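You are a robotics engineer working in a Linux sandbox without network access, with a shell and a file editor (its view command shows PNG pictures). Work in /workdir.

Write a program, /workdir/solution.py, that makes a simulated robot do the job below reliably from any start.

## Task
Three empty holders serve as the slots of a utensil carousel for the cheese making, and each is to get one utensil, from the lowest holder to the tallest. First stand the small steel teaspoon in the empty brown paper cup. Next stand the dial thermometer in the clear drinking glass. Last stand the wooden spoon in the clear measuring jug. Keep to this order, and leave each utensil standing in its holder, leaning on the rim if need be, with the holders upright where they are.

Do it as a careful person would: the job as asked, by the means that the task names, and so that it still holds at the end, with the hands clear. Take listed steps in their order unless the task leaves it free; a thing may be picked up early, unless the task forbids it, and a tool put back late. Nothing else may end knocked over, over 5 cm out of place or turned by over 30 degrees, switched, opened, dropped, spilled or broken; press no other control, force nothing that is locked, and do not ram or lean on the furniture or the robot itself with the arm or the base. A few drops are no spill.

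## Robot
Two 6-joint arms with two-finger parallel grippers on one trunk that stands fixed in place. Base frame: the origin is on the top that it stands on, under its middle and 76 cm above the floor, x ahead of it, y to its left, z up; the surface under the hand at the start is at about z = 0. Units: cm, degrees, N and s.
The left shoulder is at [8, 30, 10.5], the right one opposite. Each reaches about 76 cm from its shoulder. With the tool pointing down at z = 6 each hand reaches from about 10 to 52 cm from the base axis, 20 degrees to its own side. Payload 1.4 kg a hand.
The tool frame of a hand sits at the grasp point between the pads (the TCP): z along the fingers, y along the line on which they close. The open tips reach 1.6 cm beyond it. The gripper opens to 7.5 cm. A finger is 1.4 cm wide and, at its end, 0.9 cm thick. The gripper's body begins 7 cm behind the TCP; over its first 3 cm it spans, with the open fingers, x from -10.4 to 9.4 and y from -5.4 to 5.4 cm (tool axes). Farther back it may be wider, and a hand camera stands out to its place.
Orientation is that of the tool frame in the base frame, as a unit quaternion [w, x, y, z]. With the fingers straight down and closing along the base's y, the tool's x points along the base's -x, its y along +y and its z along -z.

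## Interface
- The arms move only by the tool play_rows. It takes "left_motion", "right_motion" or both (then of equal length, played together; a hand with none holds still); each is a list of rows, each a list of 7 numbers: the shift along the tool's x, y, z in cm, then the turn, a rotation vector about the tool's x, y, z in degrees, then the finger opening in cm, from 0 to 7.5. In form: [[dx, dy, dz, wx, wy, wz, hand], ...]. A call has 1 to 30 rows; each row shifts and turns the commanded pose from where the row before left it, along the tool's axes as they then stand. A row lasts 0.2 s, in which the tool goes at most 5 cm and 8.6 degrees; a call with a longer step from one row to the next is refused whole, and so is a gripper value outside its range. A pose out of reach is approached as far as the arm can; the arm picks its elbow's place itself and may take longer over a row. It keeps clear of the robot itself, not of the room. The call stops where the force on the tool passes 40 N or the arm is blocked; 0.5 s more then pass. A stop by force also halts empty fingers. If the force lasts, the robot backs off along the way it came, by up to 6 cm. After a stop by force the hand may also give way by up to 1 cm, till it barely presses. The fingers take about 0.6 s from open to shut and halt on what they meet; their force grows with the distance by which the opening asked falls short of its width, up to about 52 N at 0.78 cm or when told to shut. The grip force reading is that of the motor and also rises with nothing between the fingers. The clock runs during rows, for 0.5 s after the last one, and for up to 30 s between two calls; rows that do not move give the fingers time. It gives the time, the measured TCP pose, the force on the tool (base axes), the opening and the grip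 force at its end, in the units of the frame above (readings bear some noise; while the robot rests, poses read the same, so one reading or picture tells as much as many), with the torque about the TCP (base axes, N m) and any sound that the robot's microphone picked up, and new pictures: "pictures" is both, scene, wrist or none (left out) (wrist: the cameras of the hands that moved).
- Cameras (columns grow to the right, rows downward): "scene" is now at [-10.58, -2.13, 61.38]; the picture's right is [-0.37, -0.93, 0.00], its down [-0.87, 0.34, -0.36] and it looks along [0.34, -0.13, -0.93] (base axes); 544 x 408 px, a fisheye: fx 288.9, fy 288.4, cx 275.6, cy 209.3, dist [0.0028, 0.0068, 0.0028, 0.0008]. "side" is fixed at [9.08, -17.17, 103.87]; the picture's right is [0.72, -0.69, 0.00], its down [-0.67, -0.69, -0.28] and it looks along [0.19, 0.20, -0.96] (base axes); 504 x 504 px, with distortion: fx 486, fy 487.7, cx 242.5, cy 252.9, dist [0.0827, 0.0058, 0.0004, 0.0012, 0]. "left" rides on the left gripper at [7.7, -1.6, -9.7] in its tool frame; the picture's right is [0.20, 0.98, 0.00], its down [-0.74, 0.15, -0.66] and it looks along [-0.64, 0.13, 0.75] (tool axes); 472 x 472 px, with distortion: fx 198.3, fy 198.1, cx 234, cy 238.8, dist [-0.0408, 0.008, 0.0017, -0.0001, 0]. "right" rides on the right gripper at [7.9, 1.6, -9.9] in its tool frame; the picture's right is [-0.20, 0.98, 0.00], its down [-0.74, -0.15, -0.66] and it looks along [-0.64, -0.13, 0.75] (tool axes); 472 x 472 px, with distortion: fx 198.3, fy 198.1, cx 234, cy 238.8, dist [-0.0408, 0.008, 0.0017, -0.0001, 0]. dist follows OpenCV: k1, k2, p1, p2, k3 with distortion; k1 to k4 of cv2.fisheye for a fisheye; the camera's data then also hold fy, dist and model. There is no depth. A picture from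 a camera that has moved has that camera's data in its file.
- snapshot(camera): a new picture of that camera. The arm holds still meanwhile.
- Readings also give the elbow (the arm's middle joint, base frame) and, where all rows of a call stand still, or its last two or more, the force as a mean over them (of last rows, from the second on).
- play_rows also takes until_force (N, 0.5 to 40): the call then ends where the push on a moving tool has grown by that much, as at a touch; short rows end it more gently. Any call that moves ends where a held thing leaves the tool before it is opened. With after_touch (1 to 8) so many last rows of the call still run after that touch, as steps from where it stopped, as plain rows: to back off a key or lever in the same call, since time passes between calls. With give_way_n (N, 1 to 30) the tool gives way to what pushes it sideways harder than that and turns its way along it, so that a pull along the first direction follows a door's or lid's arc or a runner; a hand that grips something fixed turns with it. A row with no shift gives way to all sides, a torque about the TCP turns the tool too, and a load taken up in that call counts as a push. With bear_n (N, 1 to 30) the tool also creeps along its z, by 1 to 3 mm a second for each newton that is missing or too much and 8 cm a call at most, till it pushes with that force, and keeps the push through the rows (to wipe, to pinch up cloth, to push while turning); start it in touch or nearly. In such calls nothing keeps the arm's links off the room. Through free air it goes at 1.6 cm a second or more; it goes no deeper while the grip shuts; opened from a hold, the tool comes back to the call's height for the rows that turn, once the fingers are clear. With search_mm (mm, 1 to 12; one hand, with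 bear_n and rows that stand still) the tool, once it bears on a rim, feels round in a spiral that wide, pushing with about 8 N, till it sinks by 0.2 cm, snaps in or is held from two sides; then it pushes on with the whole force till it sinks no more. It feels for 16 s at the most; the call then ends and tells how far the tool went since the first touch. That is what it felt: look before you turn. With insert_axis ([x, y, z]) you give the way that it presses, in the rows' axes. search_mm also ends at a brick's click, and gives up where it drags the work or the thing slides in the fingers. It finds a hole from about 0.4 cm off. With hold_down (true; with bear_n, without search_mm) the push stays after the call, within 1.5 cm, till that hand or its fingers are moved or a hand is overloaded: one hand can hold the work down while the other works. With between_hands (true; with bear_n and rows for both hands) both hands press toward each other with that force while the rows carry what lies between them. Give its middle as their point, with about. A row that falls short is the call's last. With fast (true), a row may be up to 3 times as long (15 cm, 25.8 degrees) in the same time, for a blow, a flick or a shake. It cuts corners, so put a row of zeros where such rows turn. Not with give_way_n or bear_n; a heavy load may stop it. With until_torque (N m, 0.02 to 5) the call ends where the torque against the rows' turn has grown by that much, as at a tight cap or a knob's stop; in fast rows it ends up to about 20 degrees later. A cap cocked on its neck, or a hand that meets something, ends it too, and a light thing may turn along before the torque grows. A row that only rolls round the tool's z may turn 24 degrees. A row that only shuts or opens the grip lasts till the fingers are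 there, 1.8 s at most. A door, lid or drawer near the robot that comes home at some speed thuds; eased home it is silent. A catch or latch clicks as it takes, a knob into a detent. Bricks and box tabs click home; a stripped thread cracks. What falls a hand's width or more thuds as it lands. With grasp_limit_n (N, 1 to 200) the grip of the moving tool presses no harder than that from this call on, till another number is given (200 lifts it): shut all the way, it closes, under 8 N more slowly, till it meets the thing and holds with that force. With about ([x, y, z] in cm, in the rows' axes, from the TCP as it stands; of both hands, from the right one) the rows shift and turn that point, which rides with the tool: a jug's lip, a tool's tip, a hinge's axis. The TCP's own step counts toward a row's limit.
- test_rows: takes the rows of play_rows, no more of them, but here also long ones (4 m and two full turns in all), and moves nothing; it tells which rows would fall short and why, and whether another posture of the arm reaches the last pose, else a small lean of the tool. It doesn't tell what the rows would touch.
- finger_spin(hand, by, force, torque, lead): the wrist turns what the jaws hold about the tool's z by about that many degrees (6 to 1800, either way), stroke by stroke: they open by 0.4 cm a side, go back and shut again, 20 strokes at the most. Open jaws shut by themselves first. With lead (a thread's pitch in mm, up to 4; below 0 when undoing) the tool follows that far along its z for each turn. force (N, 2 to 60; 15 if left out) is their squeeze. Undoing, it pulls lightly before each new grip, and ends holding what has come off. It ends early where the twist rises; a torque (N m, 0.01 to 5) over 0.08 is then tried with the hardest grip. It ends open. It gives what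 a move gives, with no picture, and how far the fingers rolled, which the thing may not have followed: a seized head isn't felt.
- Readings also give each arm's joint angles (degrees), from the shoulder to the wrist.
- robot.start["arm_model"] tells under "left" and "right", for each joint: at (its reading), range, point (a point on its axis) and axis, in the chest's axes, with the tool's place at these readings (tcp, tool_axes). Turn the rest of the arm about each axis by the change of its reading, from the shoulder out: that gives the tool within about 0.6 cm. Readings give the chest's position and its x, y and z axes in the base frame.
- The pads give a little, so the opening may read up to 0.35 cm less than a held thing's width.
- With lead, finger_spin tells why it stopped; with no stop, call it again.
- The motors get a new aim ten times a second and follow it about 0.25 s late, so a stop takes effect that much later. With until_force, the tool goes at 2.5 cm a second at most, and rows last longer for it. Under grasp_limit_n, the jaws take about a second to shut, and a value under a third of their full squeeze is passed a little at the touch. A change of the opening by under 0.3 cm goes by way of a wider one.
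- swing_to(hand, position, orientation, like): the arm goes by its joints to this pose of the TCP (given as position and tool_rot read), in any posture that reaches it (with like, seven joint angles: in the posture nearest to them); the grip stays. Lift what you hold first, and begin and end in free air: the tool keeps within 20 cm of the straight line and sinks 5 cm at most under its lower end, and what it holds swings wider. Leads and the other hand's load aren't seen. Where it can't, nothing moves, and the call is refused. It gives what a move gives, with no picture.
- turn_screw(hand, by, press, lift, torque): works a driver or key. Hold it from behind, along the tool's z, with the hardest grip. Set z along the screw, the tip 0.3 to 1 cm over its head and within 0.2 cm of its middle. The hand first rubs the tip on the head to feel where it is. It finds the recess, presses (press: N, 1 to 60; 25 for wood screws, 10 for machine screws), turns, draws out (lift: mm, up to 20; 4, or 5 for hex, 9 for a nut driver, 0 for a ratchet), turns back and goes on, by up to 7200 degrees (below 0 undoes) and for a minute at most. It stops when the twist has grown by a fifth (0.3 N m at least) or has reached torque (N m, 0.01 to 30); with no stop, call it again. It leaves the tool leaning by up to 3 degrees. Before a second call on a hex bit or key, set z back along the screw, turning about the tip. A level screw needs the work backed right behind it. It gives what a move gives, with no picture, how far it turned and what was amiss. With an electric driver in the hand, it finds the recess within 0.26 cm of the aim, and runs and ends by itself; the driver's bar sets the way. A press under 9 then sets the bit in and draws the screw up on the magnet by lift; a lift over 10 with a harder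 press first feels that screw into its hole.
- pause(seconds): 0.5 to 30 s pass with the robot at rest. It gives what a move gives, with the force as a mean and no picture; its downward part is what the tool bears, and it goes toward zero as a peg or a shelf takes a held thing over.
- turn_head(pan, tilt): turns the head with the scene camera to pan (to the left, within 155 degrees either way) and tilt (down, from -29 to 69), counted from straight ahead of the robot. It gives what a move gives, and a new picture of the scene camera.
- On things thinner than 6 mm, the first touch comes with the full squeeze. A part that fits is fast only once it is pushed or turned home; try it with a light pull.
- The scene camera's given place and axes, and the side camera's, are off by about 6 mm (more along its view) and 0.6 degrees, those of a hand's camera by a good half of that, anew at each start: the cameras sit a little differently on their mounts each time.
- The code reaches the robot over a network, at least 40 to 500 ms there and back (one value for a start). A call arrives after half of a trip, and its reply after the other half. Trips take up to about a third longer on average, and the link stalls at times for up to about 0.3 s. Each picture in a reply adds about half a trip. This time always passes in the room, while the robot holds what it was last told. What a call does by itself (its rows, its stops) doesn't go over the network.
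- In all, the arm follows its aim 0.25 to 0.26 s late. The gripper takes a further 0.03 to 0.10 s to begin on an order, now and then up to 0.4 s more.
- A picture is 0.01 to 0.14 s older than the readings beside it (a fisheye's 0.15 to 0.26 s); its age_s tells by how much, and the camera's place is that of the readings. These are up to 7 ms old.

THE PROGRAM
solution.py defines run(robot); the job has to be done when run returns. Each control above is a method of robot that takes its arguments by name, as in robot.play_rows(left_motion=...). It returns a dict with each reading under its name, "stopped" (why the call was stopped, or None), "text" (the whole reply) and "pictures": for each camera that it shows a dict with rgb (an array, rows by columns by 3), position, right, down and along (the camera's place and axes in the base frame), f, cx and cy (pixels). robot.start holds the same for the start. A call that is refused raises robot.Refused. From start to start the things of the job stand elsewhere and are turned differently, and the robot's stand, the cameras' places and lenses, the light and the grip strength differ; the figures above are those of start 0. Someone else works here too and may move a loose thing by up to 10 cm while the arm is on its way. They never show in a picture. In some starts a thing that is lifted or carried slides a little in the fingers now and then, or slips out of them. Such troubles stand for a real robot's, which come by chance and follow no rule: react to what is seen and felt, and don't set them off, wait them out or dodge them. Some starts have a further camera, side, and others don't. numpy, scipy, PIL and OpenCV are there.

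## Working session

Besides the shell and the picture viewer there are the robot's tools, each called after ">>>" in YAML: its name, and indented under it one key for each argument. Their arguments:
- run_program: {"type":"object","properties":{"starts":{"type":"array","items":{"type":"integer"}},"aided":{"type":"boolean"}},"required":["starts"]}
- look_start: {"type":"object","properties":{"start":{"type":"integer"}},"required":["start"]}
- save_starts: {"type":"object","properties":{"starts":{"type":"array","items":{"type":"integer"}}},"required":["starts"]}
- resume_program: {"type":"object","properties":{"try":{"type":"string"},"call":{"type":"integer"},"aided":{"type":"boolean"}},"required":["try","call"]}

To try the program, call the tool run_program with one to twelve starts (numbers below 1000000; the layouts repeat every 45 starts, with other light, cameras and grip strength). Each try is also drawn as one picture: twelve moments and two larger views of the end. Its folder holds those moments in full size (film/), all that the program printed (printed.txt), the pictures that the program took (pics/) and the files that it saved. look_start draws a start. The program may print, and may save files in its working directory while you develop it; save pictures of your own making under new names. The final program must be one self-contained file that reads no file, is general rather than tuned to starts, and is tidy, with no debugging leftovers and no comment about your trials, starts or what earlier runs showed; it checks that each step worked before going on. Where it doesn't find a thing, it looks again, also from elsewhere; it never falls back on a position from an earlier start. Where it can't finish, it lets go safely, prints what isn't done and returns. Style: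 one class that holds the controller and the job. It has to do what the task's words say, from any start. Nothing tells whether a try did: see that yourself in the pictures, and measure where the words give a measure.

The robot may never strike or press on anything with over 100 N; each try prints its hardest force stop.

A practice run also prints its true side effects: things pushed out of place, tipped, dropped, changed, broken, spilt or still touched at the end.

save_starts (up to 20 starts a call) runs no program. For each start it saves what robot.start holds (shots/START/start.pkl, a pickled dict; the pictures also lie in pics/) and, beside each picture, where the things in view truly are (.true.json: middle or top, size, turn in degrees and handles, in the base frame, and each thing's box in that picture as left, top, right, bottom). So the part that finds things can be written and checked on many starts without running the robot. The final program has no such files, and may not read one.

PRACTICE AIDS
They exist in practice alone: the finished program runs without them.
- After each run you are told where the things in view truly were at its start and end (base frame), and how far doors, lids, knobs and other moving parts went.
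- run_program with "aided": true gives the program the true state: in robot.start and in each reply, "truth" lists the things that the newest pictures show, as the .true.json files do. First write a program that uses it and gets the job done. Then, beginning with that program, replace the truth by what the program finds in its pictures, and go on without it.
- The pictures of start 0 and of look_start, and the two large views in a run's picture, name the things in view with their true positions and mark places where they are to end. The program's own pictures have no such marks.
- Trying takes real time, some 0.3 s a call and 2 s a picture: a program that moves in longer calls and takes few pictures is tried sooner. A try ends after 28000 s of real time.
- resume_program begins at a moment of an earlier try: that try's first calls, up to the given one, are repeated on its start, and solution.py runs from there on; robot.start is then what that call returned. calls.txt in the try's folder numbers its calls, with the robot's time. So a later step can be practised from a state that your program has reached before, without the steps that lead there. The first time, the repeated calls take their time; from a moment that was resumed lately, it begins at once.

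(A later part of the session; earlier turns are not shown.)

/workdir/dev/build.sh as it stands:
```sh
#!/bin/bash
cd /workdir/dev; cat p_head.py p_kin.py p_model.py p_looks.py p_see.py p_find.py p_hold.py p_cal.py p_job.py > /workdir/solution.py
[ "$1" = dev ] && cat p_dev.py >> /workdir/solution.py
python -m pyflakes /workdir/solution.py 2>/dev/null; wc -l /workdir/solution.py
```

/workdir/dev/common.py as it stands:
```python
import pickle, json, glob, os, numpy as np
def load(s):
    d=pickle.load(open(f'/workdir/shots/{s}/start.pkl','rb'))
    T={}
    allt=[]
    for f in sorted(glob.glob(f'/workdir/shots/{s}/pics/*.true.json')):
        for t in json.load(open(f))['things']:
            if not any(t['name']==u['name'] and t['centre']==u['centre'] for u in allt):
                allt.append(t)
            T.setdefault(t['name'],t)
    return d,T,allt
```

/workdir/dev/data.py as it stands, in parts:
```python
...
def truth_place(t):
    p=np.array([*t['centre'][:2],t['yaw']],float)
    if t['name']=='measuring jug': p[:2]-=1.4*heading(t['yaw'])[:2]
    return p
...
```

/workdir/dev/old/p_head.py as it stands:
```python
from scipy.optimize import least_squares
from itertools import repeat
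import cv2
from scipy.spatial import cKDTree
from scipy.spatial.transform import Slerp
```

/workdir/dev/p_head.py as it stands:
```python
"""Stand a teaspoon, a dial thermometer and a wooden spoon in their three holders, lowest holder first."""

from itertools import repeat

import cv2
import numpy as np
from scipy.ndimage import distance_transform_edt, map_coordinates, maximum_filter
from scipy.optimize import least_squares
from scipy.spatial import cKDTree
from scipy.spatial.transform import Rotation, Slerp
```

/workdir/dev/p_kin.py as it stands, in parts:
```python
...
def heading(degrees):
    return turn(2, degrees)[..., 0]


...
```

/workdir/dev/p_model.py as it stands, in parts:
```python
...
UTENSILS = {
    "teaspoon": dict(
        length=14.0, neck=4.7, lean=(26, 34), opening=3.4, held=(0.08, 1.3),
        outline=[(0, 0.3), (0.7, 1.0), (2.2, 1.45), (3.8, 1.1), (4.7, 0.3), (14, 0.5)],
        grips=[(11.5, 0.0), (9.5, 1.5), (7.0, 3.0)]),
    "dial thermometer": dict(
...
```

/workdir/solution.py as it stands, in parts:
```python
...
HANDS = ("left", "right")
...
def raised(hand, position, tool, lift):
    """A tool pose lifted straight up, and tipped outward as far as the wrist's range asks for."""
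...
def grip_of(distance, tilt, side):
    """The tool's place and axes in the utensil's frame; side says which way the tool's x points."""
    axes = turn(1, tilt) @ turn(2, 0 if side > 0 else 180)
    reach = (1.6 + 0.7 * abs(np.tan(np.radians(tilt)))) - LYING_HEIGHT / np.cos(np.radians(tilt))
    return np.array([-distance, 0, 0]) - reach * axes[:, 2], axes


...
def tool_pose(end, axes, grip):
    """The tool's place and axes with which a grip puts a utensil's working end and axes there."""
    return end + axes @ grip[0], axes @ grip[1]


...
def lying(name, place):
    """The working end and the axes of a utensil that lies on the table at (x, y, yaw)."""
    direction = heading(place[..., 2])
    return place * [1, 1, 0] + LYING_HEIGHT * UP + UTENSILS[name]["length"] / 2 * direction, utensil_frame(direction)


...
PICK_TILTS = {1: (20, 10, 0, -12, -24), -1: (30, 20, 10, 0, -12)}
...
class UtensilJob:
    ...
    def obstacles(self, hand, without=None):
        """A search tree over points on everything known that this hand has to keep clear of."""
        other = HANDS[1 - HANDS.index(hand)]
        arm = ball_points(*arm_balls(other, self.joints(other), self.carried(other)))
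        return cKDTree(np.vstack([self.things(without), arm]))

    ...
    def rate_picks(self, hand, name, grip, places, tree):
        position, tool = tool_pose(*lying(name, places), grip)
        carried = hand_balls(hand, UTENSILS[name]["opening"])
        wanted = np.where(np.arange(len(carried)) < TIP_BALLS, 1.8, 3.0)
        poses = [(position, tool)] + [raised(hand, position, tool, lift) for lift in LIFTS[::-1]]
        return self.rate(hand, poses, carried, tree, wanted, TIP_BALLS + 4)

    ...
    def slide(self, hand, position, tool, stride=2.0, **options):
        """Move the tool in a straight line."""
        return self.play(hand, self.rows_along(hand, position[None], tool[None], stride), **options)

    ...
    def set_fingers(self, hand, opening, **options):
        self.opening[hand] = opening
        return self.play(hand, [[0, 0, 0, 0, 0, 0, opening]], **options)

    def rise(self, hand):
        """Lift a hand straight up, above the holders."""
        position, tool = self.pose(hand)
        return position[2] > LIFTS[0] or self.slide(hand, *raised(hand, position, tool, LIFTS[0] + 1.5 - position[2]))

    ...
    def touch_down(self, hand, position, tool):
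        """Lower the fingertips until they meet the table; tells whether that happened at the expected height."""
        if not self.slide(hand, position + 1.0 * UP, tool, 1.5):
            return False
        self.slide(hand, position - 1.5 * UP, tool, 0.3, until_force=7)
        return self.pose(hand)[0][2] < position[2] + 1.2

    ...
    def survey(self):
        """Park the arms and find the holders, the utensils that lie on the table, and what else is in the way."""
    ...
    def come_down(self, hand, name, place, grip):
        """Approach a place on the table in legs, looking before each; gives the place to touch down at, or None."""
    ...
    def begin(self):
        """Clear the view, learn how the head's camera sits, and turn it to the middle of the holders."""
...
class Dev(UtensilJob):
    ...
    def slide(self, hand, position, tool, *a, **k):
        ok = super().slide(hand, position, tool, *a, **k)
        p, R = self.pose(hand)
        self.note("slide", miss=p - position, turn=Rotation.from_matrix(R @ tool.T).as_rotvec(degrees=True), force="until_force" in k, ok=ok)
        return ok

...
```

>>> run_program:
  starts: [100,101,102]
  aided: true

```text
start 100: the program ran to its end; ended at 348 s after 124 calls; force stops 0; side effects: none; picture: runs/011_start100/film.png
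truly, at the start (base frame, cm): teaspoon middle [19.8, -5.6, 0.7], turned 90.0 degrees; paper cup middle [37.0, -18.0, 4.0], turned -90.0 degrees; dial thermometer middle [38.5, -0.4, 0.6], turned -90.0 degrees; drinking glass middle [51.4, -8.2, 5.6], turned 14.0 degrees; wooden spoon middle [19.1, 13.0, 0.8], turned 148.0 degrees; measuring jug middle [51.3, 8.8, 7.3], turned 99.0 degrees; paper cup of salt middle [38.1, -34.7, 4.0], turned 10.0 degrees; ricotta basket middle [52.0, 38.5, 3.6], turned -90.0 degrees; dough scraper middle [52.7, -27.4, 0.6], turned 90.0 degrees; dough scraper middle [51.1, -23.2, 0.9], turned -93.0 degrees; hob plus button middle [45.6, -52.7, 3.8], slid to -0.0 (shut 0.0, open 0.2); steel dish middle [32.7, -51.5, 1.6], turned -90.0 degrees; hob minus button middle [49.6, -52.7, 3.8], slid to -0.0 (shut 0.0, open 0.2); ladle middle [31.5, 62.0, 4.4], turned -88.0 degrees; ricotta basket middle [65.0, 39.0, 3.6], turned -73.0 degrees; egg middle [71.1, -36.5, 3.3], turned 23.0 degrees
truly, at the end (base frame, cm): teaspoon middle [39.2, -22.0, 7.6], turned 117.0 degrees; paper cup middle [37.0, -18.0, 4.0], turned -90.0 degrees; dial thermometer middle [55.2, -7.2, 11.1], turned -167.0 degrees; drinking glass middle [51.4, -8.2, 5.6], turned 14.0 degrees; wooden spoon middle [52.2, 0.1, 15.3], turned 43.0 degrees; measuring jug middle [52.6, 5.8, 7.3], turned 74.0 degrees
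truly, parts that move: hob plus button slides from 0 (shut) to 2 (open) mm: -0 at the start, -0 to -0 on the way, -0 at the end; hob minus button slides from 0 (shut) to 2 (open) mm: -0 at the start, -0 to -0 on the way, -0 at the end; hob power button slides from 0 (shut) to 2 (open) mm: -0 at the start, -0 to -0 on the way, -0 at the end
disturbed 52.9 ['pape', 'drin', 'meas', 'teas'] [0.16 0.09 0.04 0.96]
STOP 97.5 None teaspoon 0.0
STOP 98.7 stopped in row 1 (right hand): the held thing left the tool; the commanded pose is now the measured one None 0.0
STOP 137.7 stopped in row 2 (right hand): the held thing left the tool; the commanded pose is now the measured one teaspoon 0.02
clock 347.5 cpu 110

start 101: the program ran to its end; ended at 728 s after 233 calls; force stops 0; side effects: none; picture: runs/011_start101/film.png
truly, at the start (base frame, cm): teaspoon middle [19.6, -19.3, 0.7], turned 29.0 degrees; paper cup middle [37.0, -13.0, 4.0], turned -90.0 degrees; dial thermometer middle [20.0, 2.7, 0.6], turned -154.0 degrees; drinking glass middle [49.3, -4.0, 5.6], turned -94.0 degrees; wooden spoon middle [18.7, 18.5, 0.8], turned 9.0 degrees; measuring jug middle [50.2, 17.1, 7.3], turned -87.0 degrees; paper cup of salt middle [38.1, -29.7, 4.0], turned 10.0 degrees; dough scraper middle [52.7, -22.4, 0.6], turned 90.0 degrees; ricotta basket middle [52.0, 43.5, 3.6], turned -90.0 degrees; hob plus button middle [45.6, -47.7, 3.8], slid to -0.0 (shut 0.0, open 0.2); steel dish middle [32.7, -46.5, 1.6], turned -90.0 degrees; hob minus button middle [49.6, -47.7, 3.8], slid to -0.0 (shut 0.0, open 0.2); dough scraper middle [51.1, -18.2, 0.9], turned -93.0 degrees; ricotta basket middle [65.0, 44.0, 3.6], turned -73.0 degrees; skimmer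 middle [33.8, -59.6, 2.0], turned -86.0 degrees; hob power button middle [64.0, -47.7, 3.8], slid to -0.0 (shut 0.0, open 0.2)
truly, at the end (base frame, cm): teaspoon middle [37.7, -14.0, 5.6], turned 141.0 degrees; paper cup middle [37.0, -12.9, 4.0], turned -90.0 degrees; dial thermometer middle [52.9, -5.6, 11.2], turned 157.0 degrees; drinking glass middle [49.3, -4.0, 5.6], turned -94.0 degrees; wooden spoon middle [18.7, 18.5, 0.8], turned 9.0 degrees; measuring jug middle [50.2, 17.1, 7.3], turned -87.0 degrees
truly, parts that move: hob plus button slides from 0 (shut) to 2 (open) mm: -0 at the start, -0 to -0 on the way, -0 at the end; hob minus button slides from 0 (shut) to 2 (open) mm: -0 at the start, -0 to -0 on the way, -0 at the end; hob power button slides from 0 (shut) to 2 (open) mm: -0 at the start, -0 to -0 on the way, -0 at the end
disturbed 143.8 ['pape', 'drin', 'meas'] [0.14 0.48 0.03]
Stopped: too many attempts have failed.
Not done: the wooden spoon does not stand in the measuring jug.
clock 727.5 cpu 231

start 102: the program ran to its end; ended at 157 s after 60 calls; force stops 0; side effects: none; picture: runs/011_start102/film.png
truly, at the start (base frame, cm): teaspoon middle [20.3, -16.3, 0.7], turned -35.0 degrees; paper cup middle [37.0, -13.0, 4.0], turned -90.0 degrees; dial thermometer middle [37.4, 25.4, 0.6], turned 83.0 degrees; drinking glass middle [53.5, 0.2, 5.6], turned -116.0 degrees; wooden spoon middle [24.3, 16.4, 0.8], turned -106.0 degrees; measuring jug middle [52.5, 21.5, 7.3], turned 89.0 degrees; paper cup of salt middle [38.1, -29.7, 4.0], turned 10.0 degrees; dough scraper middle [52.7, -22.4, 0.6], turned 90.0 degrees; hob plus button middle [45.6, -47.7, 3.8], slid to -0.0 (shut 0.0, open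 0.2); ricotta basket middle [52.0, 43.5, 3.6], turned -90.0 degrees; steel dish middle [32.7, -46.5, 1.6], turned -90.0 degrees; hob minus button middle [49.6, -47.7, 3.8], slid to -0.0 (shut 0.0, open 0.2); dough scraper middle [51.1, -18.2, 0.9], turned -93.0 degrees; ricotta basket middle [65.0, 44.0, 3.6], turned -73.0 degrees; skimmer middle [33.8, -59.6, 2.0], turned -86.0 degrees; hob power button middle [64.0, -47.7, 3.8], slid to -0.0 (shut 0.0, open 0.2)
truly, at the end (base frame, cm): teaspoon middle [38.3, -13.9, 5.6], turned 120.0 degrees; paper cup middle [37.5, -13.0, 4.0], turned -90.0 degrees; dial thermometer middle [37.4, 25.4, 0.6], turned 83.0 degrees; drinking glass middle [53.5, 0.2, 5.6], turned -116.0 degrees; wooden spoon middle [24.3, 16.4, 0.8], turned -106.0 degrees; measuring jug middle [52.5, 21.5, 7.3], turned 89.0 degrees
truly, parts that move: hob plus button slides from 0 (shut) to 2 (open) mm: -0 at the start, -0 to -0 on the way, -0 at the end; hob minus button slides from 0 (shut) to 2 (open) mm: -0 at the start, -0 to -0 on the way, -0 at the end; hob power button slides from 0 (shut) to 2 (open) mm: -0 at the start, -0 to -0 on the way, -0 at the end
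STOP 111.7 stopped in row 11 (right hand): the held thing left the tool; the commanded pose is now the measured one teaspoon 0.0
Stopped: the teaspoon is nowhere to be seen.
Not done: the teaspoon does not stand in the paper cup.
Not done: the dial thermometer does not stand in the drinking glass.
Not done: the wooden spoon does not stand in the measuring jug.
clock 157.1 cpu 49
```

```bash
cd /workdir/dev; cat > an.py <<'E'
from data import *
np.set_printoptions(precision=1,suppress=True,linewidth=220)
def TT(e): return {t['name']:t for t in e['now'].get('truth',[])}
def ends(t):
    L=UTENSILS[t['name']]['length']; span=t['foot_top_z'][1]-t['foot_top_z'][0]
    s=np.clip((span-{'teaspoon':1.0,'dial thermometer':0.5,'wooden spoon':0.6}[t['name']])/L,0,1); d=np.r_[np.sqrt(1-s*s)*heading(t['yaw'])[:2],-s]
    return np.array(t['centre'])+d*L/2,d
def pose(now,h):
    w,x,y,z=now[h+'_tool_rot']; return np.array(now[h+'_position']),Rotation.from_quat([x,y,z,w]).as_matrix()
def load_log(r): return pickle.load(open(glob.glob(f'/workdir/runs/*{r}/log.pkl')[-1] if '_' in r else sorted(glob.glob(f'/workdir/runs/*_start{r}/log.pkl'))[-1],'rb'))
if __name__=='__main__':
    L=load_log(sys.argv[1]); lo,hi=(float(a) for a in (sys.argv[2:4] or (0,1e9))); o=''
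    for i,e in enumerate(L):
        now=e['now']; T=TT(e); tag=e['tag']
        if not lo<=now['clock']<=hi: continue
        if tag=='look':
            o+=f'\n{i} {now["clock"]:.0f} {e["caller"][:6]}'
            if e['held'] and e['held'][1] in T:
                h,n,g=e['held']; p,R=pose(now,h); A=R@g[1].T; tip,d=ends(T[n]); o+=f' w{now[h+"_grip_width"]} tiperr {(tip-(p-A@g[0]))@A}'
        elif tag=='find':
            n=e['name']; o+=f' {n[:3]} {e["score"]:.2f}'
            if e['score']>0.68 and n in T: o+=f'({np.linalg.norm((e["place"]-truth_place(T[n]))[:2]):.1f})'
        elif tag=='shifts': o+=' sh'+','.join('%.2f'%s for s in e['shifts'])
        elif tag=='line_up': d=e['seen']-e['place']; o+=f' lu {e["score"]:.2f} a{d@heading(e["place"][2]):.1f} l{d@heading(e["place"][2]+90):.1f} y{d[2]:.0f}'
        elif tag=='choose': o+=' | c%.1f (%.1f %.1f %.1f)'%(e['cost'],e['pick'],e['setting'],e['direct'])
        elif tag=='insertion': o+=' i%.1f'%e['cost']
        elif tag=='slide': o+=f' {"T" if e["force"] else "s"}{"" if e["ok"] else "!"}{np.linalg.norm(e["miss"]):.1f}/{np.linalg.norm(e["turn"]):.0f}'
        elif tag=='gripped': h=e['hand']; o+=f' GRIP {h[0]} {e["name"][:4]} w{now[h+"_grip_width"]} d{now[h+"_position"]-e["target"]}'
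        elif tag=='seen_grip': o+=f' sg {e["evidence"]:.1f} {e["slide"]} {e["turn"]}'
        elif tag=='inside': o+=f' IN d{now[e["hand"]+"_position"]-e["target"]}'
        elif tag=='standing':
            o+=f' STAND {e["evidence"]:.1f} az{np.degrees(np.arctan2(e["axis"][1],e["axis"][0])):.0f}'
            if e['name'] in T: t=T[e['name']]; o+=f'/{t["yaw"]} z{t["foot_top_z"]}'
    print(o)
E
python an.py 100; python an.py 102; python an.py 101 0 300
```

```text
 s0.1/0 s0.2/1
2 15 begin
3 17 survey pap 1.08(0.1) dri 1.22(0.4) mea 1.02(0.2) tea 1.29(0.2) dia 1.03(0.1) woo 0.88(1.6)
10 34 survey pap 1.09(0.1) dri 1.25(0.3) mea 1.05(0.1) tea 1.23(0.2) dia 1.19(0.1) woo 0.85(1.3) | c0.1 (0.0 0.0 0.1)
18 44 come_d sh0.04,0.21,0.06,0.00 s0.2/1
21 48 come_d sh0.03,0.18,0.03,0.03 lu 1.40 a1.5 l-0.1 y-2 s0.2/1
25 53 come_d sh0.16,0.09,0.04,0.96 s0.1/0
28 63 survey pap 1.09(0.1) dri 1.23(0.3) mea 1.04(0.1) tea 0.85(0.3) dia 1.19(0.2) woo 0.87(1.3) | c0.1 (0.0 0.0 0.1)
36 74 come_d sh0.03,0.02,0.02,0.01 s0.3/0
39 79 come_d sh0.04,0.06,0.04,0.01 lu 1.29 a1.0 l-0.3 y-1 s0.1/0
43 84 come_d sh0.07,0.08,0.02,0.01 lu 0.76 a0.7 l0.1 y-1 s0.1/1 s0.2/0 T!2.0/1
49 91 pick_u sh-0.03 GRIP r teas w0.65 d[0.1 0.1 0.5] s0.2/0 s!0.1/0
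54 104 survey pap 1.11(0.1) dri 1.24(0.3) mea 1.05(0.1) tea 1.07(0.1) dia 1.19(0.2) woo 0.87(1.2) | c1.1 (0.0 0.0 1.1)
62 115 come_d sh0.02,0.02,0.03,-0.00 s0.3/1
65 120 come_d sh0.01,0.06,0.03,0.00 lu 1.11 a-1.1 l-0.1 y-7 s0.0/1
69 126 come_d sh0.10,0.20,0.02,0.07 lu 0.79 a-1.7 l-0.0 y3 s0.2/1 s0.1/0 T!1.7/0
75 133 pick_u sh0.07 GRIP r teas w0.82 d[-0.  -0.   0.2] s0.1/0 s!12.5/9
80 144 survey pap 1.15(0.1) dri 1.25(0.3) mea 1.04(0.1) tea 1.06(0.3) dia 1.16(0.1) woo 0.88(0.1) | c2.5 (0.0 0.0 2.5)
88 154 come_d sh0.04,0.01,0.04,0.00 s0.2/1
91 160 come_d sh0.04,0.03,0.03,0.00 lu 1.14 a-1.8 l0.0 y-6 s0.1/0
95 165 come_d sh0.09,0.12,0.03,0.08 lu 0.89 a-1.9 l0.0 y2 s0.1/1 s0.1/0 T!1.7/1
101 173 pick_u sh0.11 GRIP r teas w0.8 d[-0.   0.   0.2] s0.2/0 s0.1/0 i0.1
107 185 set_in w0.79 tiperr [ 0.3 -0.4  0.7] sh0.09,0.02,0.03 sg 0.4 [-0.3  0.2 -0. ] [ 0.  -0.2 -1.3] s0.0/0
111 188 set_in w0.79 tiperr [ 0.4 -0.4  0.6] sh0.10,0.06,0.03 sg 0.4 [-0.5  0.2  0. ] [ 0.   0.2 -1.2] s0.0/0 s0.9/2 IN d[ 0.3 -0.4  0.8] s0.3/1
118 206 confir pap 1.12(0.1) STAND 6.1 az-18/117.0 z[0.8, 14.3]
121 207 survey pap 1.11(0.1) dri 1.25(0.3) mea 1.04(0.1) tea 0.58 dia 1.19(0.2) woo 0.91(0.2) | c2.9 (0.0 0.1 2.9)
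129 220 come_d sh0.13,0.22,0.14,0.03 s0.2/0
132 226 come_d sh0.16,0.24,0.14,0.01 lu 1.30 a-1.8 l-0.2 y-2 s0.2/1
136 232 come_d sh0.06,0.27,0.12,0.04 lu 1.13 a-1.6 l-0.2 y0 s0.2/1 s0.1/0 T!2.0/0
142 241 pick_u sh0.05 GRIP r dial w0.22 d[-0.1  0.   0.5] s0.1/0 s0.2/1 i0.9
148 254 set_in w0.22 tiperr [-0.2  0.3  0.3] sh0.21,0.20,0.05 sg 4.5 [-0.2 -0.4  0. ] [ 0.  -1.2 -1.6] s0.3/0
152 258 set_in w0.22 tiperr [-0.3  0.1 -0.3] sh0.23,0.19,0.05 sg 5.5 [-0.1 -0.  -0.1] [ 0.  -1.4 -0.6] s0.3/1 s0.3/0 IN d[ 0.   0.2 -0.2] s0.2/0
159 274 confir dri 1.13(0.3) STAND 11.7 az-15/-167.0 z[0.3, 21.9]
162 276 survey pap 1.09(0.1) dri 1.12(0.3) mea 1.05(0.1) tea 0.45 dia 0.52 woo 0.91(0.4) | c0.7 (0.0 0.6 0.7)
170 291 come_d sh0.01,0.04,0.09,0.02 s0.2/0
173 297 come_d sh0.00,0.31,0.14,-0.00 lu 0.73 a-0.3 l2.3 y1 s0.2/0
177 304 come_d sh0.03,0.41,0.13,0.10 lu 0.72 a-1.3 l-0.2 y0 s0.1/0 s0.3/0 T!1.9/0
183 312 pick_u sh0.10 GRIP l wood w1.09 d[0.  0.  0.3] s0.4/0 s0.2/1 i0.4
189 326 set_in w1.08 tiperr [ 0.3 -0.2  7. ] sh0.03,0.08,0.01 sg 0.1 [20.  -0.1 -0.5] [0.  2.5 0.6] s0.4/1
193 329 set_in w1.08 tiperr [ 0.8 -0.2  5.9] sh0.03,0.15,0.06 sg 0.1 [10.   0.4 -0.4] [ 0.  -6.2 -0.1] s0.3/1 s1.5/3 IN d[ 0.3 -0.4  1.4] s0.2/0
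200 345 confir mea 1.00(0.1) STAND 4.0 az177/43.0 z[0.3, 30.4]
203 348 survey pap 1.09(0.1) dri 1.14(0.3) mea 1.00(0.1) tea 0.40 dia 0.51 woo 0.40
 s0.2/0 s0.1/0
2 14 begin
3 15 survey pap 1.06(0.1) dri 1.04(0.4) mea 0.99(0.2) tea 1.21(0.1) dia 1.12(0.1) woo 0.87(0.4)
10 30 survey pap 1.03(0.1) dri 1.00(0.4) mea 0.97(0.2) tea 1.16(0.1) dia 1.17(0.2) woo 0.88(0.6) | c0.1 (0.0 0.0 0.1)
18 41 come_d sh0.21,0.04,0.01,0.23 s0.2/0
21 46 come_d sh0.01,0.06,0.03,0.01 lu 1.28 a1.1 l0.2 y3 s0.2/0
25 50 come_d sh0.01,0.07,0.03,-0.00 lu 0.08 a0.7 l3.8 y0 s0.3/1
29 61 survey pap 1.05(0.1) dri 0.98(0.4) mea 0.99(0.2) tea 1.02(0.1) dia 1.17(0.2) woo 0.84(0.5) | c0.0 (0.0 0.0 0.0)
37 73 come_d sh0.09,0.05,0.05,-0.05 s0.3/1
40 77 come_d sh0.03,0.03,0.05,0.01 lu 1.14 a1.3 l0.3 y2 s0.2/0
44 81 come_d sh0.03,0.02,0.03,0.00 lu 0.99 a1.0 l0.4 y0 s0.1/0 s0.1/0 T!2.1/0
50 87 pick_u sh0.00 GRIP r teas w0.79 d[0.  0.  0.6] s0.2/0 s0.2/1 i0.0
56 103 set_in w0.8 tiperr [-1.5  1.   7. ] sh0.14,0.16,0.03 sg 1.5 [ 2.3 -0.  -0. ] [ 0.  -1.3 -1.4] s0.2/1
60 106 set_in w0.8 tiperr [0.9 1.2 6.9] sh0.12,0.09,0.02 sg 0.0 [6.6 0.  0. ] [-0.  -1.1 -0.5] s0.1/0 s!0.8/3 IN d[ 0.5 -0.3  0.6] s0.1/1
67 120 confir pap 0.98(0.1) STAND 0.9 az-5/120.0 z[0.3, 10.8]
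70 121 survey pap 0.98(0.1) dri 0.98(0.4) mea 0.98(0.2) tea 0.58 dia 1.16(0.1) woo 0.85(0.4)
77 128 other_ tea 0.61
79 132 other_ tea 0.55
81 140 other_ tea 0.56
83 148 other_ tea 0.55 tea 0.58
86 157 survey
 s0.2/1 s0.1/0
2 14 begin
3 15 survey pap 0.94(0.1) dri 1.11(0.2) mea 0.95(0.1) tea 1.11(0.2) dia 1.09(0.2) woo 1.11(0.4)
10 30 survey pap 0.94(0.1) dri 1.00(0.3) mea 0.96(0.1) tea 1.08(0.2) dia 1.30(0.0) woo 1.15(0.2) | c3.8 (0.1 0.0 8.7)
18 43 come_d sh0.17,0.08,0.06,-0.03 s0.5/0
21 47 come_d sh0.11,0.10,0.11,0.02 lu 1.19 a-1.0 l-1.8 y-2 s0.2/1
25 51 come_d sh0.08,0.00,0.11,0.21 lu 1.21 a-1.0 l0.4 y0 s0.4/1 s0.3/1 T!2.2/1
31 59 pick_u sh0.20 GRIP l teas w0.46 d[ 0.3 -0.5  0.7] s0.5/2 s0.1/0
36 75 come_d w0.46 tiperr [-3.6  4.2  2.7] sh0.04,0.17,0.04 s0.1/0
39 80 come_d w0.46 tiperr [-3.   3.2  1.3] sh0.17,0.05,0.05 s0.1/0
42 84 come_d w0.46 tiperr [-2.9  2.9  0.5] sh0.24,0.08,0.42 s0.2/0 T!1.7/1 s0.2/0
47 98 survey pap 0.95(0.1) dri 0.97(0.3) mea 0.94(0.1) tea 0.88(0.2) dia 1.31(0.1) woo 1.14(0.4) | c0.0 (0.0 0.0 0.0)
55 110 come_d sh0.10,0.09,0.02,-0.00 s0.1/0
58 114 come_d sh0.12,0.16,0.02,0.01 lu 1.04 a0.3 l1.2 y-3 s0.1/0
62 118 come_d sh0.08,0.11,0.05,0.01 lu 1.08 a0.4 l-0.4 y2 s0.2/1 s0.3/0 T!1.7/1
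68 126 pick_u sh0.03 GRIP l teas w0.8 d[-0.  -0.1  0.3] s0.3/0 s0.2/0 i0.0
74 139 set_in w0.8 tiperr [ 2.3 -1.6  1.5] sh0.21,0.31,0.02 sg 3.1 [-0.5 -0.2  0.2] [ -0.  -10.6   0.4] s0.6/5
78 144 set_in w0.8 tiperr [ 2.3 -1.6 -0.4] sh0.14,0.48,0.03
80 151 survey w0.8 tiperr [ 2.2 -1.7  0.6] pap 0.95(0.1) dri 0.95(0.3) mea 0.97(0.1) dia 1.28(0.0) woo 1.15(0.2) i0.3
87 159 set_in w0.8 tiperr [ 2.5 -1.6 -0. ] sh0.14,0.23,0.04 sg 1.9 [-5.6 -0.  -0.4] [-0.  -4.   0.6] s5.0/4
91 162 set_in w0.8 tiperr [-3.1 -1.8 -1.4] sh0.13,0.29,0.04 sg 1.8 [-0.1 -0.2  0.1] [ 0.  -1.   0.3] s5.2/5 s0.3/0 IN d[-0.1  0.3  0.2] s0.2/1
98 176 confir pap 0.86(0.0) STAND 4.4 az-25/141.0 z[0.2, 11.0]
101 177 survey pap 0.85(0.0) dri 0.96(0.2) mea 0.96(0.1) tea 0.66 dia 1.30(0.0) woo 1.17(0.2) | c0.1 (0.0 0.1 0.1)
109 188 come_d sh0.04,0.13,0.06,-0.01 s0.1/0
112 193 come_d sh0.02,0.06,0.08,0.02 lu 1.33 a0.1 l-0.7 y-1 s0.1/1
116 198 come_d sh0.03,0.04,0.10,0.01 lu 1.19 a0.2 l0.1 y0 s0.1/0 s0.4/0 T!2.0/1
122 206 pick_u sh-0.01 GRIP r dial w0.21 d[0.1 0.  0.5] s0.5/0 s0.3/0 i0.1
128 218 set_in w0.21 tiperr [0.4 0.4 0.4] sh0.04,0.17,0.03 sg 3.2 [-1.  -0.2 -0.1] [-0.  -1.4  1.4] s0.2/1
132 222 set_in w0.21 tiperr [-0.5 -0.1 -0.3] sh0.03,0.17,0.02 sg 3.7 [-0.3 -0.1 -0.1] [ 0.  -1.4 -0.2] s0.5/1 s0.3/1 IN d[-0.  -0.  -0.3] s0.4/1
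139 236 confir dri 0.87(0.3) STAND 9.7 az-1/157.0 z[0.9, 21.5]
142 238 survey pap 0.85(0.0) dri 0.85(0.3) mea 0.98(0.1) tea 0.50 dia 0.49 woo 1.17(0.3) | c3.2 (0.0 0.3 3.2)
150 254 come_d sh0.01,0.11,0.06,-0.00 s0.1/0
153 260 come_d sh0.01,0.07,0.05,0.01 lu 0.67 a-0.6 l1.1 y0 s0.1/0
157 266 come_d sh0.14,0.08,0.06,0.01 lu 0.71 a-3.1 l-0.1 y0 s0.1/0 s2.7/10 T5.2/10 s0.5/1
164 282 survey pap 0.85(0.0) dri 0.86(0.3) mea 0.95(0.1) tea 0.50 dia 0.51 woo 1.16(0.4) | c3.3 (0.0 0.3 3.3)
```

View /workdir/runs/011_start100/film.png

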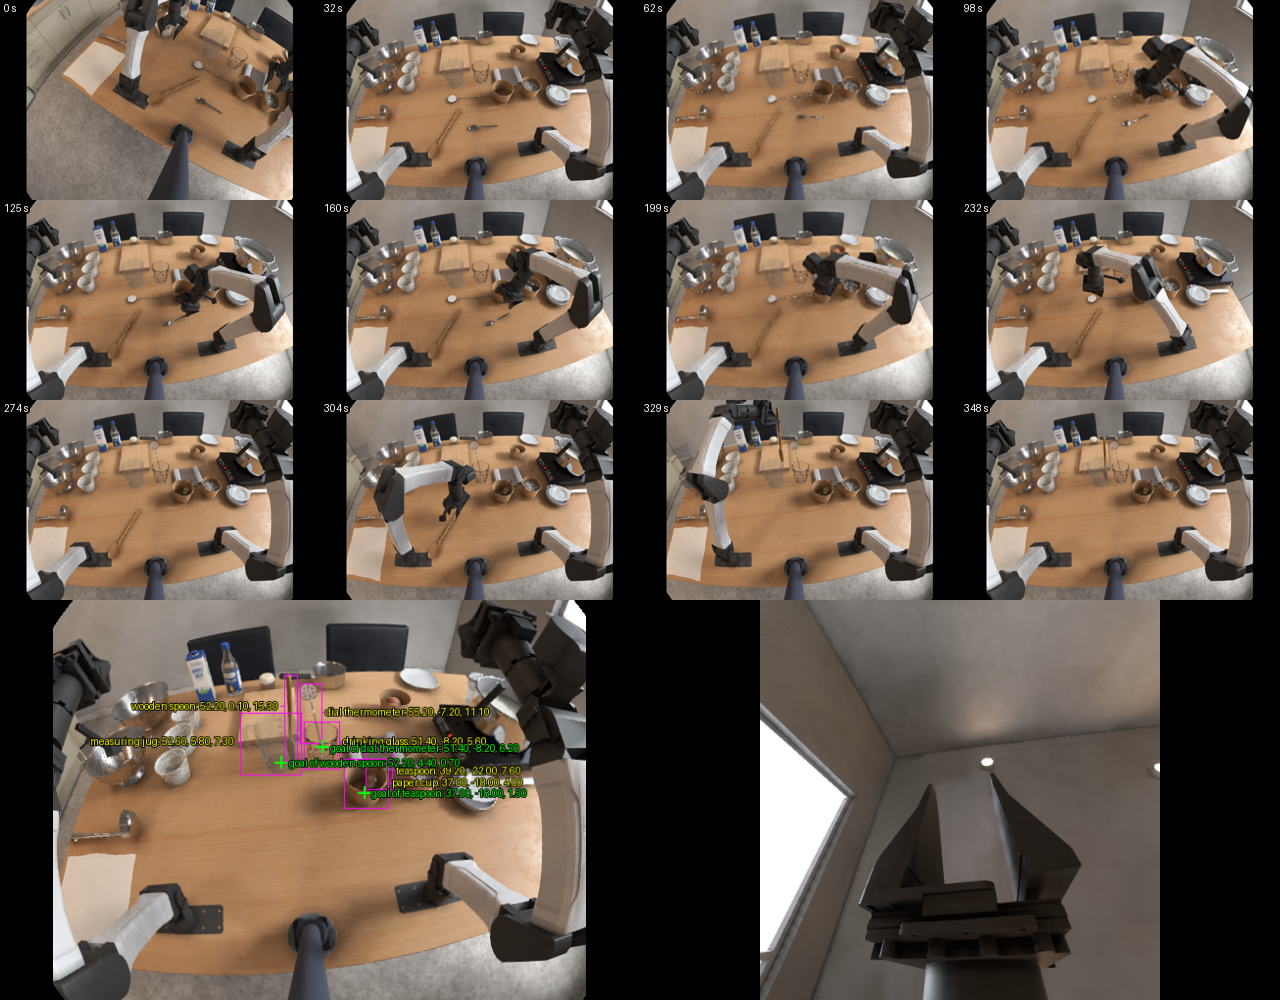

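```bash
cd /workdir/dev; cat > an2.py <<'E'
from an import *
for r in sys.argv[1:]:
    L=load_log(r); g0=None; last=None; print('==',r)
    for i,e in enumerate(L):
        now=e['now']; T=TT(e)
        if not e['held']: g0=None; continue
        if now['clock']==last: continue
        last=now['clock']; h,n,g=e['held']
        if g0 is None: g0=g; print(n,h,'grip',g[0],'tilt %.0f side %.0f'%(np.degrees(np.arcsin(g[1][0,2])),np.sign(g[1][0,0])))
        if n not in T: continue
        p,R=pose(now,h); A=R@g0[1].T; t=T[n]; tip,d=ends(t); mid=np.array(t['centre'])
        pm=p-A@g0[0]-A[:,0]*UTENSILS[n]['length']/2
        print(f'   {now["clock"]:.0f} {e["tag"]:6s} w{now[h+"_grip_width"]} f{now[h+"_grip_force"]} tcpz {p[2]:.0f} miderr {(mid-pm)@A} pitch {np.degrees(np.arcsin(-d[2])):.0f}/{np.degrees(np.arcsin(-A[2,0])):.0f} yaw {t["yaw"]}/{np.degrees(np.arctan2(A[1,0],A[0,0])):.0f} tilt {t.get("tilt")}')
E
python an2.py 100 102 101 | cut -c1-150; cat ../runs/011_start100/calls.txt | sed -n 30,42p | cut -c1-250
```

```text
== 100
teaspoon right grip [-12.    0.   -1.8] tilt 30 side -1
   95 slide  w0.67 f54.8 tcpz 6 miderr [-0.   0.5 -0.2] pitch 7/0 yaw 80.0/81 tilt 20
teaspoon right grip [-12.2  -0.2  -1.5] tilt 30 side -1
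   136 slide  w0.94 f0.1 tcpz 6 miderr [-1.  -0.   3.6] pitch 6/-0 yaw 107.0/107 tilt 176
teaspoon right grip [-12.2  -0.3  -1.4] tilt 30 side -1
   177 slide  w0.8 f54.7 tcpz 6 miderr [-0.1 -0.2 -0.3] pitch 5/0 yaw 109.0/111 tilt 176
   179 slide  w0.8 f55.0 tcpz 19 miderr [-0.1 -0.3 -0.1] pitch 6/0 yaw 108.0/111 tilt 170
   185 look   w0.79 f54.7 tcpz 23 miderr [ 0.4 -0.4  0.2] pitch 67/63 yaw 116.0/120 tilt 111
   187 slide  w0.79 f54.9 tcpz 23 miderr [ 0.4 -0.4  0.3] pitch 67/64 yaw 117.0/120 tilt 110
   188 look   w0.79 f55.1 tcpz 23 miderr [ 0.4 -0.4  0.3] pitch 66/64 yaw 117.0/120 tilt 110
   191 slide  w0.79 f54.8 tcpz 23 miderr [ 0.3 -0.4  0.3] pitch 67/64 yaw 117.0/120 tilt 110
   194 slide  w0.79 f54.7 tcpz 13 miderr [ 0.3 -0.4  0.1] pitch 66/66 yaw 117.0/117 tilt 111
dial thermometer right grip [-17.1   0.4  -1.7] tilt -12 side 1
   245 slide  w0.22 f55.1 tcpz 6 miderr [-0.1  0.1 -0.1] pitch 2/0 yaw -91.0/-91 tilt 0
   248 slide  w0.22 f55.3 tcpz 18 miderr [-0.1  0.3  0.1] pitch 14/11 yaw -90.0/-90 tilt 15
   254 look   w0.22 f54.9 tcpz 30 miderr [-0.2  0.4  0.2] pitch 57/56 yaw -166.0/-167 tilt 55
   257 slide  w0.22 f54.9 tcpz 31 miderr [-0.   0.2  0.1] pitch 56/57 yaw -171.0/-172 tilt 54
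   258 look   w0.22 f54.9 tcpz 31 miderr [-0.1  0.2  0.1] pitch 56/57 yaw -171.0/-172 tilt 54
   261 slide  w0.22 f54.9 tcpz 30 miderr [-0.   0.2  0.1] pitch 56/56 yaw -171.0/-173 tilt 53
   264 slide  w0.22 f55.4 tcpz 17 miderr [-0.3 -0.1  0.3] pitch 54/55 yaw -172.0/-173 tilt 52
wooden spoon left grip [-23.5  -1.9  -1.4] tilt 0 side 1
   317 slide  w1.08 f54.8 tcpz 6 miderr [-0.5 -0.3  0.3] pitch 7/0 yaw 148.0/148 tilt 7
   320 slide  w1.08 f54.9 tcpz 19 miderr [-0.4 -0.3  2. ] pitch 29/13 yaw 149.0/149 tilt 27
   326 look   w1.08 f54.6 tcpz 42 miderr [ 1.1 -1.8  2.5] pitch 79/77 yaw -3.0/99 tilt 91
   328 slide  w1.08 f54.6 tcpz 41 miderr [ 1.3 -1.9  2.5] pitch 80/76 yaw 21.0/97 tilt 90
   329 look   w1.08 f55.2 tcpz 41 miderr [ 1.3 -1.8  2.5] pitch 80/76 yaw 23.0/98 tilt 90
   332 slide  w1.08 f55.1 tcpz 42 miderr [ 1.2 -1.8  2.5] pitch 80/77 yaw -2.0/94 tilt 91
   336 slide  w1.08 f55.6 tcpz 25 miderr [ 1.2 -1.6  1.7] pitch 81/79 yaw 42.0/82 tilt 89
== 102
teaspoon right grip [-11.7  -0.5  -1.8] tilt 10 side 1
   91 slide  w0.79 f54.7 tcpz 6 miderr [-0.1 -0.2  1.9] pitch 21/-0 yaw -39.0/-39 tilt 20
   93 slide  w0.79 f55.2 tcpz 19 miderr [-1.  -0.2  3.4] pitch 45/6 yaw -28.0/-38 tilt 46
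   103 look   w0.8 f54.4 tcpz 24 miderr [0.5 0.2 2.1] pitch 69/65 yaw -16.0/144 tilt 101
   105 slide  w0.8 f54.7 tcpz 21 miderr [0.5 0.1 2.3] pitch 71/63 yaw -11.0/141 tilt 99
   106 look   w0.8 f55.4 tcpz 21 miderr [0.5 0.1 2.3] pitch 71/63 yaw -11.0/141 tilt 99
   108 slide  w0.8 f55.1 tcpz 21 miderr [0.5 0.2 2.2] pitch 72/62 yaw -5.0/140 tilt 98
== 101
teaspoon left grip [-9.2  2.  -1.9] tilt -12 side -1
   63 slide  w0.46 f56.6 tcpz 6 miderr [ 0.1  0.9 -0.1] pitch 6/1 yaw 31.0/30 tilt 12
   65 slide  w0.46 f57.1 tcpz 18 miderr [-0.1  0.7 -0.2] pitch 5/3 yaw 31.0/29 tilt 3
   75 look   w0.46 f56.7 tcpz 19 miderr [-2.9  3.4 -0.3] pitch 17/-9 yaw -149.0/-151 tilt 34
   79 slide  w0.46 f57.0 tcpz 12 miderr [-2.8  3.3 -0.1] pitch 9/-3 yaw -148.0/-150 tilt 21
   80 look   w0.46 f57.4 tcpz 12 miderr [-2.8  3.3 -0.1] pitch 9/-3 yaw -148.0/-150 tilt 21
   83 slide  w0.46 f56.8 tcpz 6 miderr [-2.8  3.1 -0.1] pitch 5/0 yaw -148.0/-150 tilt 14
   84 look   w0.46 f56.7 tcpz 6 miderr [-2.8  3.1 -0.1] pitch 5/0 yaw -148.0/-150 tilt 14
   86 slide  w0.46 f56.8 tcpz 3 miderr [-2.9  3.  -0.1] pitch 5/0 yaw -148.0/-150 tilt 14
   88 slide  w0.46 f56.9 tcpz 3 miderr [-2.8  3.1 -0.1] pitch 5/1 yaw -147.0/-150 tilt 18
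teaspoon left grip [-11.6  -0.9  -1.5] tilt 10 side 1
   130 slide  w0.8 f57.2 tcpz 6 miderr [-0.2 -0.3  1.5] pitch 19/0 yaw -146.0/-146 tilt 18
   132 slide  w0.8 f56.8 tcpz 18 miderr [-0.1  0.   1.6] pitch 22/0 yaw -142.0/-146 tilt 21
   139 look   w0.8 f57.0 tcpz 23 miderr [ 2.4 -0.8  0.7] pitch 69/64 yaw 113.0/96 tilt 81
   143 slide  w0.8 f56.9 tcpz 23 miderr [ 2.5 -0.8  0.7] pitch 69/59 yaw 108.0/97 tilt 76
   144 look   w0.8 f56.9 tcpz 23 miderr [ 2.5 -0.8  0.7] pitch 69/59 yaw 108.0/97 tilt 76
   151 look   w0.8 f57.1 tcpz 50 miderr [ 2.3 -1.2  1. ] pitch 49/66 yaw 1.0/3 tilt 131
   159 look   w0.8 f57.1 tcpz 24 miderr [ 2.6 -1.2  0.9] pitch 67/54 yaw 71.0/78 tilt 72
   161 slide  w0.8 f57.1 tcpz 24 miderr [ 2.6 -1.1  0.9] pitch 67/54 yaw 71.0/78 tilt 72
   162 look   w0.8 f57.0 tcpz 24 miderr [ 2.6 -1.1  0.9] pitch 67/54 yaw 71.0/78 tilt 72
   164 slide  w0.8 f56.9 tcpz 24 miderr [ 2.6 -1.1  0.9] pitch 66/54 yaw 72.0/78 tilt 72
   166 slide  w0.8 f56.8 tcpz 18 miderr [ 2.8 -0.9  0.9] pitch 63/49 yaw 79.0/82 tilt 67
dial thermometer right grip [-17.4   0.6  -1.6] tilt -0 side 1
   210 slide  w0.21 f56.7 tcpz 6 miderr [-0.1  0.2 -0. ] pitch 2/-0 yaw -154.0/-153 tilt 0
   213 slide  w0.21 f56.9 tcpz 19 miderr [ 0.3  0.3 -0.1] pitch 22/18 yaw -156.0/-155 tilt 21
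   218 look   w0.21 f57.3 tcpz 31 miderr [ 0.5  0.7 -0.4] pitch 64/60 yaw 155.0/155 tilt 62
   221 slide  w0.21 f56.6 tcpz 32 miderr [ 0.5  0.7 -0.6] pitch 63/59 yaw 158.0/159 tilt 61
   222 look   w0.21 f56.8 tcpz 32 miderr [ 0.6  0.7 -0.5] pitch 63/60 yaw 158.0/159 tilt 61
   224 slide  w0.21 f57.6 tcpz 32 miderr [ 0.5  0.7 -0.5] pitch 62/59 yaw 159.0/160 tilt 60
   228 slide  w0.21 f56.9 tcpz 19 miderr [ 0.5  0.4 -0.4] pitch 60/57 yaw 161.0/161 tilt 58
30 95.1 s play_rows
31 97.5 s play_rows
32 98.7 s play_rows
33 103.1 s play_rows
34 104.1 s play_rows
35 114.3 s play_rows
36 115.4 s play_rows
37 119.2 s play_rows
38 120.4 s play_rows
39 124.4 s play_rows
40 125.5 s play_rows
41 128.4 s play_rows
42 129.9 s play_rows
```

```bash
cd /workdir/dev; cat > p_exp.py <<'E'


class Exp(UtensilJob):
    def true(self, n):
        return next(t for t in self.now["truth"] if t["name"] == n)

    def state(self, hand, name, grip):
        t = self.true(name); p, R = self.pose(hand); A = R @ grip[1].T; L = UTENSILS[name]["length"]
        e = (np.array(t["centre"]) - (p - A @ grip[0] - A[:, 0] * L / 2)) @ A
        return f'{e[0]:.1f},{e[2]:.1f}' + ('' if self.now[hand + "_grip_force"] > 45 else f'(f{self.now[hand + "_grip_force"]:.0f} w{self.now[hand + "_grip_width"]})')

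    def work(self):
        self.begin(); self.survey()
        for name, dists in (("teaspoon", (11.5, 11.5, 11.5, 9.5, 9.5, 7, 7)), ("wooden spoon", (23.5, 23.5, 16, 12.5))):
            for d in dists:
                self.survey()
                t = self.true(name); self.where[name] = np.array([*t["centre"][:2], t["yaw"]], float)
                trees = {h: self.obstacles(h, name) for h in HANDS}
                opts = [(h, s, tl) for h in HANDS for s in (1, -1) for tl in PICK_TILTS[s]]
                c = [self.rate_picks(h, name, grip_of(d, tl, s), self.where[name][None], trees[h])[0] + self.random.uniform(0, 2) for h, s, tl in opts]
                hand, s, tl = opts[np.argmin(c)]; grip = grip_of(d, tl, s)
                self.opening[hand] = UTENSILS[name]["opening"]
                place = self.come_down(hand, name, self.where[name], grip)
                if place is None: self.rise(hand); continue
                position, tool = tool_pose(*lying(name, place), grip)
                self.touch_down(hand, position, tool); self.set_fingers(hand, 0.0)
                p, R = self.pose(hand); t = self.true(name); end, axes = lying(name, np.array([*t["centre"][:2], t["yaw"]], float))
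                g = (p - end) @ axes, axes.T @ R
                o = f'{name[:4]} d{-g[0][0]:.1f} s{s} t{tl} w{self.now[hand + "_grip_width"]} roll{t.get("tilt")} :' + self.state(hand, name, g)
                for k in range(3):
                    self.slide(hand, *raised(hand, p, R, 1.0 + 2 * k)); o += ' ' + self.state(hand, name, g)
                o += ' hold'
                for k in range(3):
                    self.set_fingers(hand, 0.0); o += ' ' + self.state(hand, name, g)
                print(o)
                self.touch_down(hand, p, R); self.set_fingers(hand, UTENSILS[name]["opening"]); self.rise(hand)


def run(robot):
    Exp(robot).run()
E
./build.sh; cat p_exp.py >> ../solution.py
```

```text
1068 /workdir/solution.py
```

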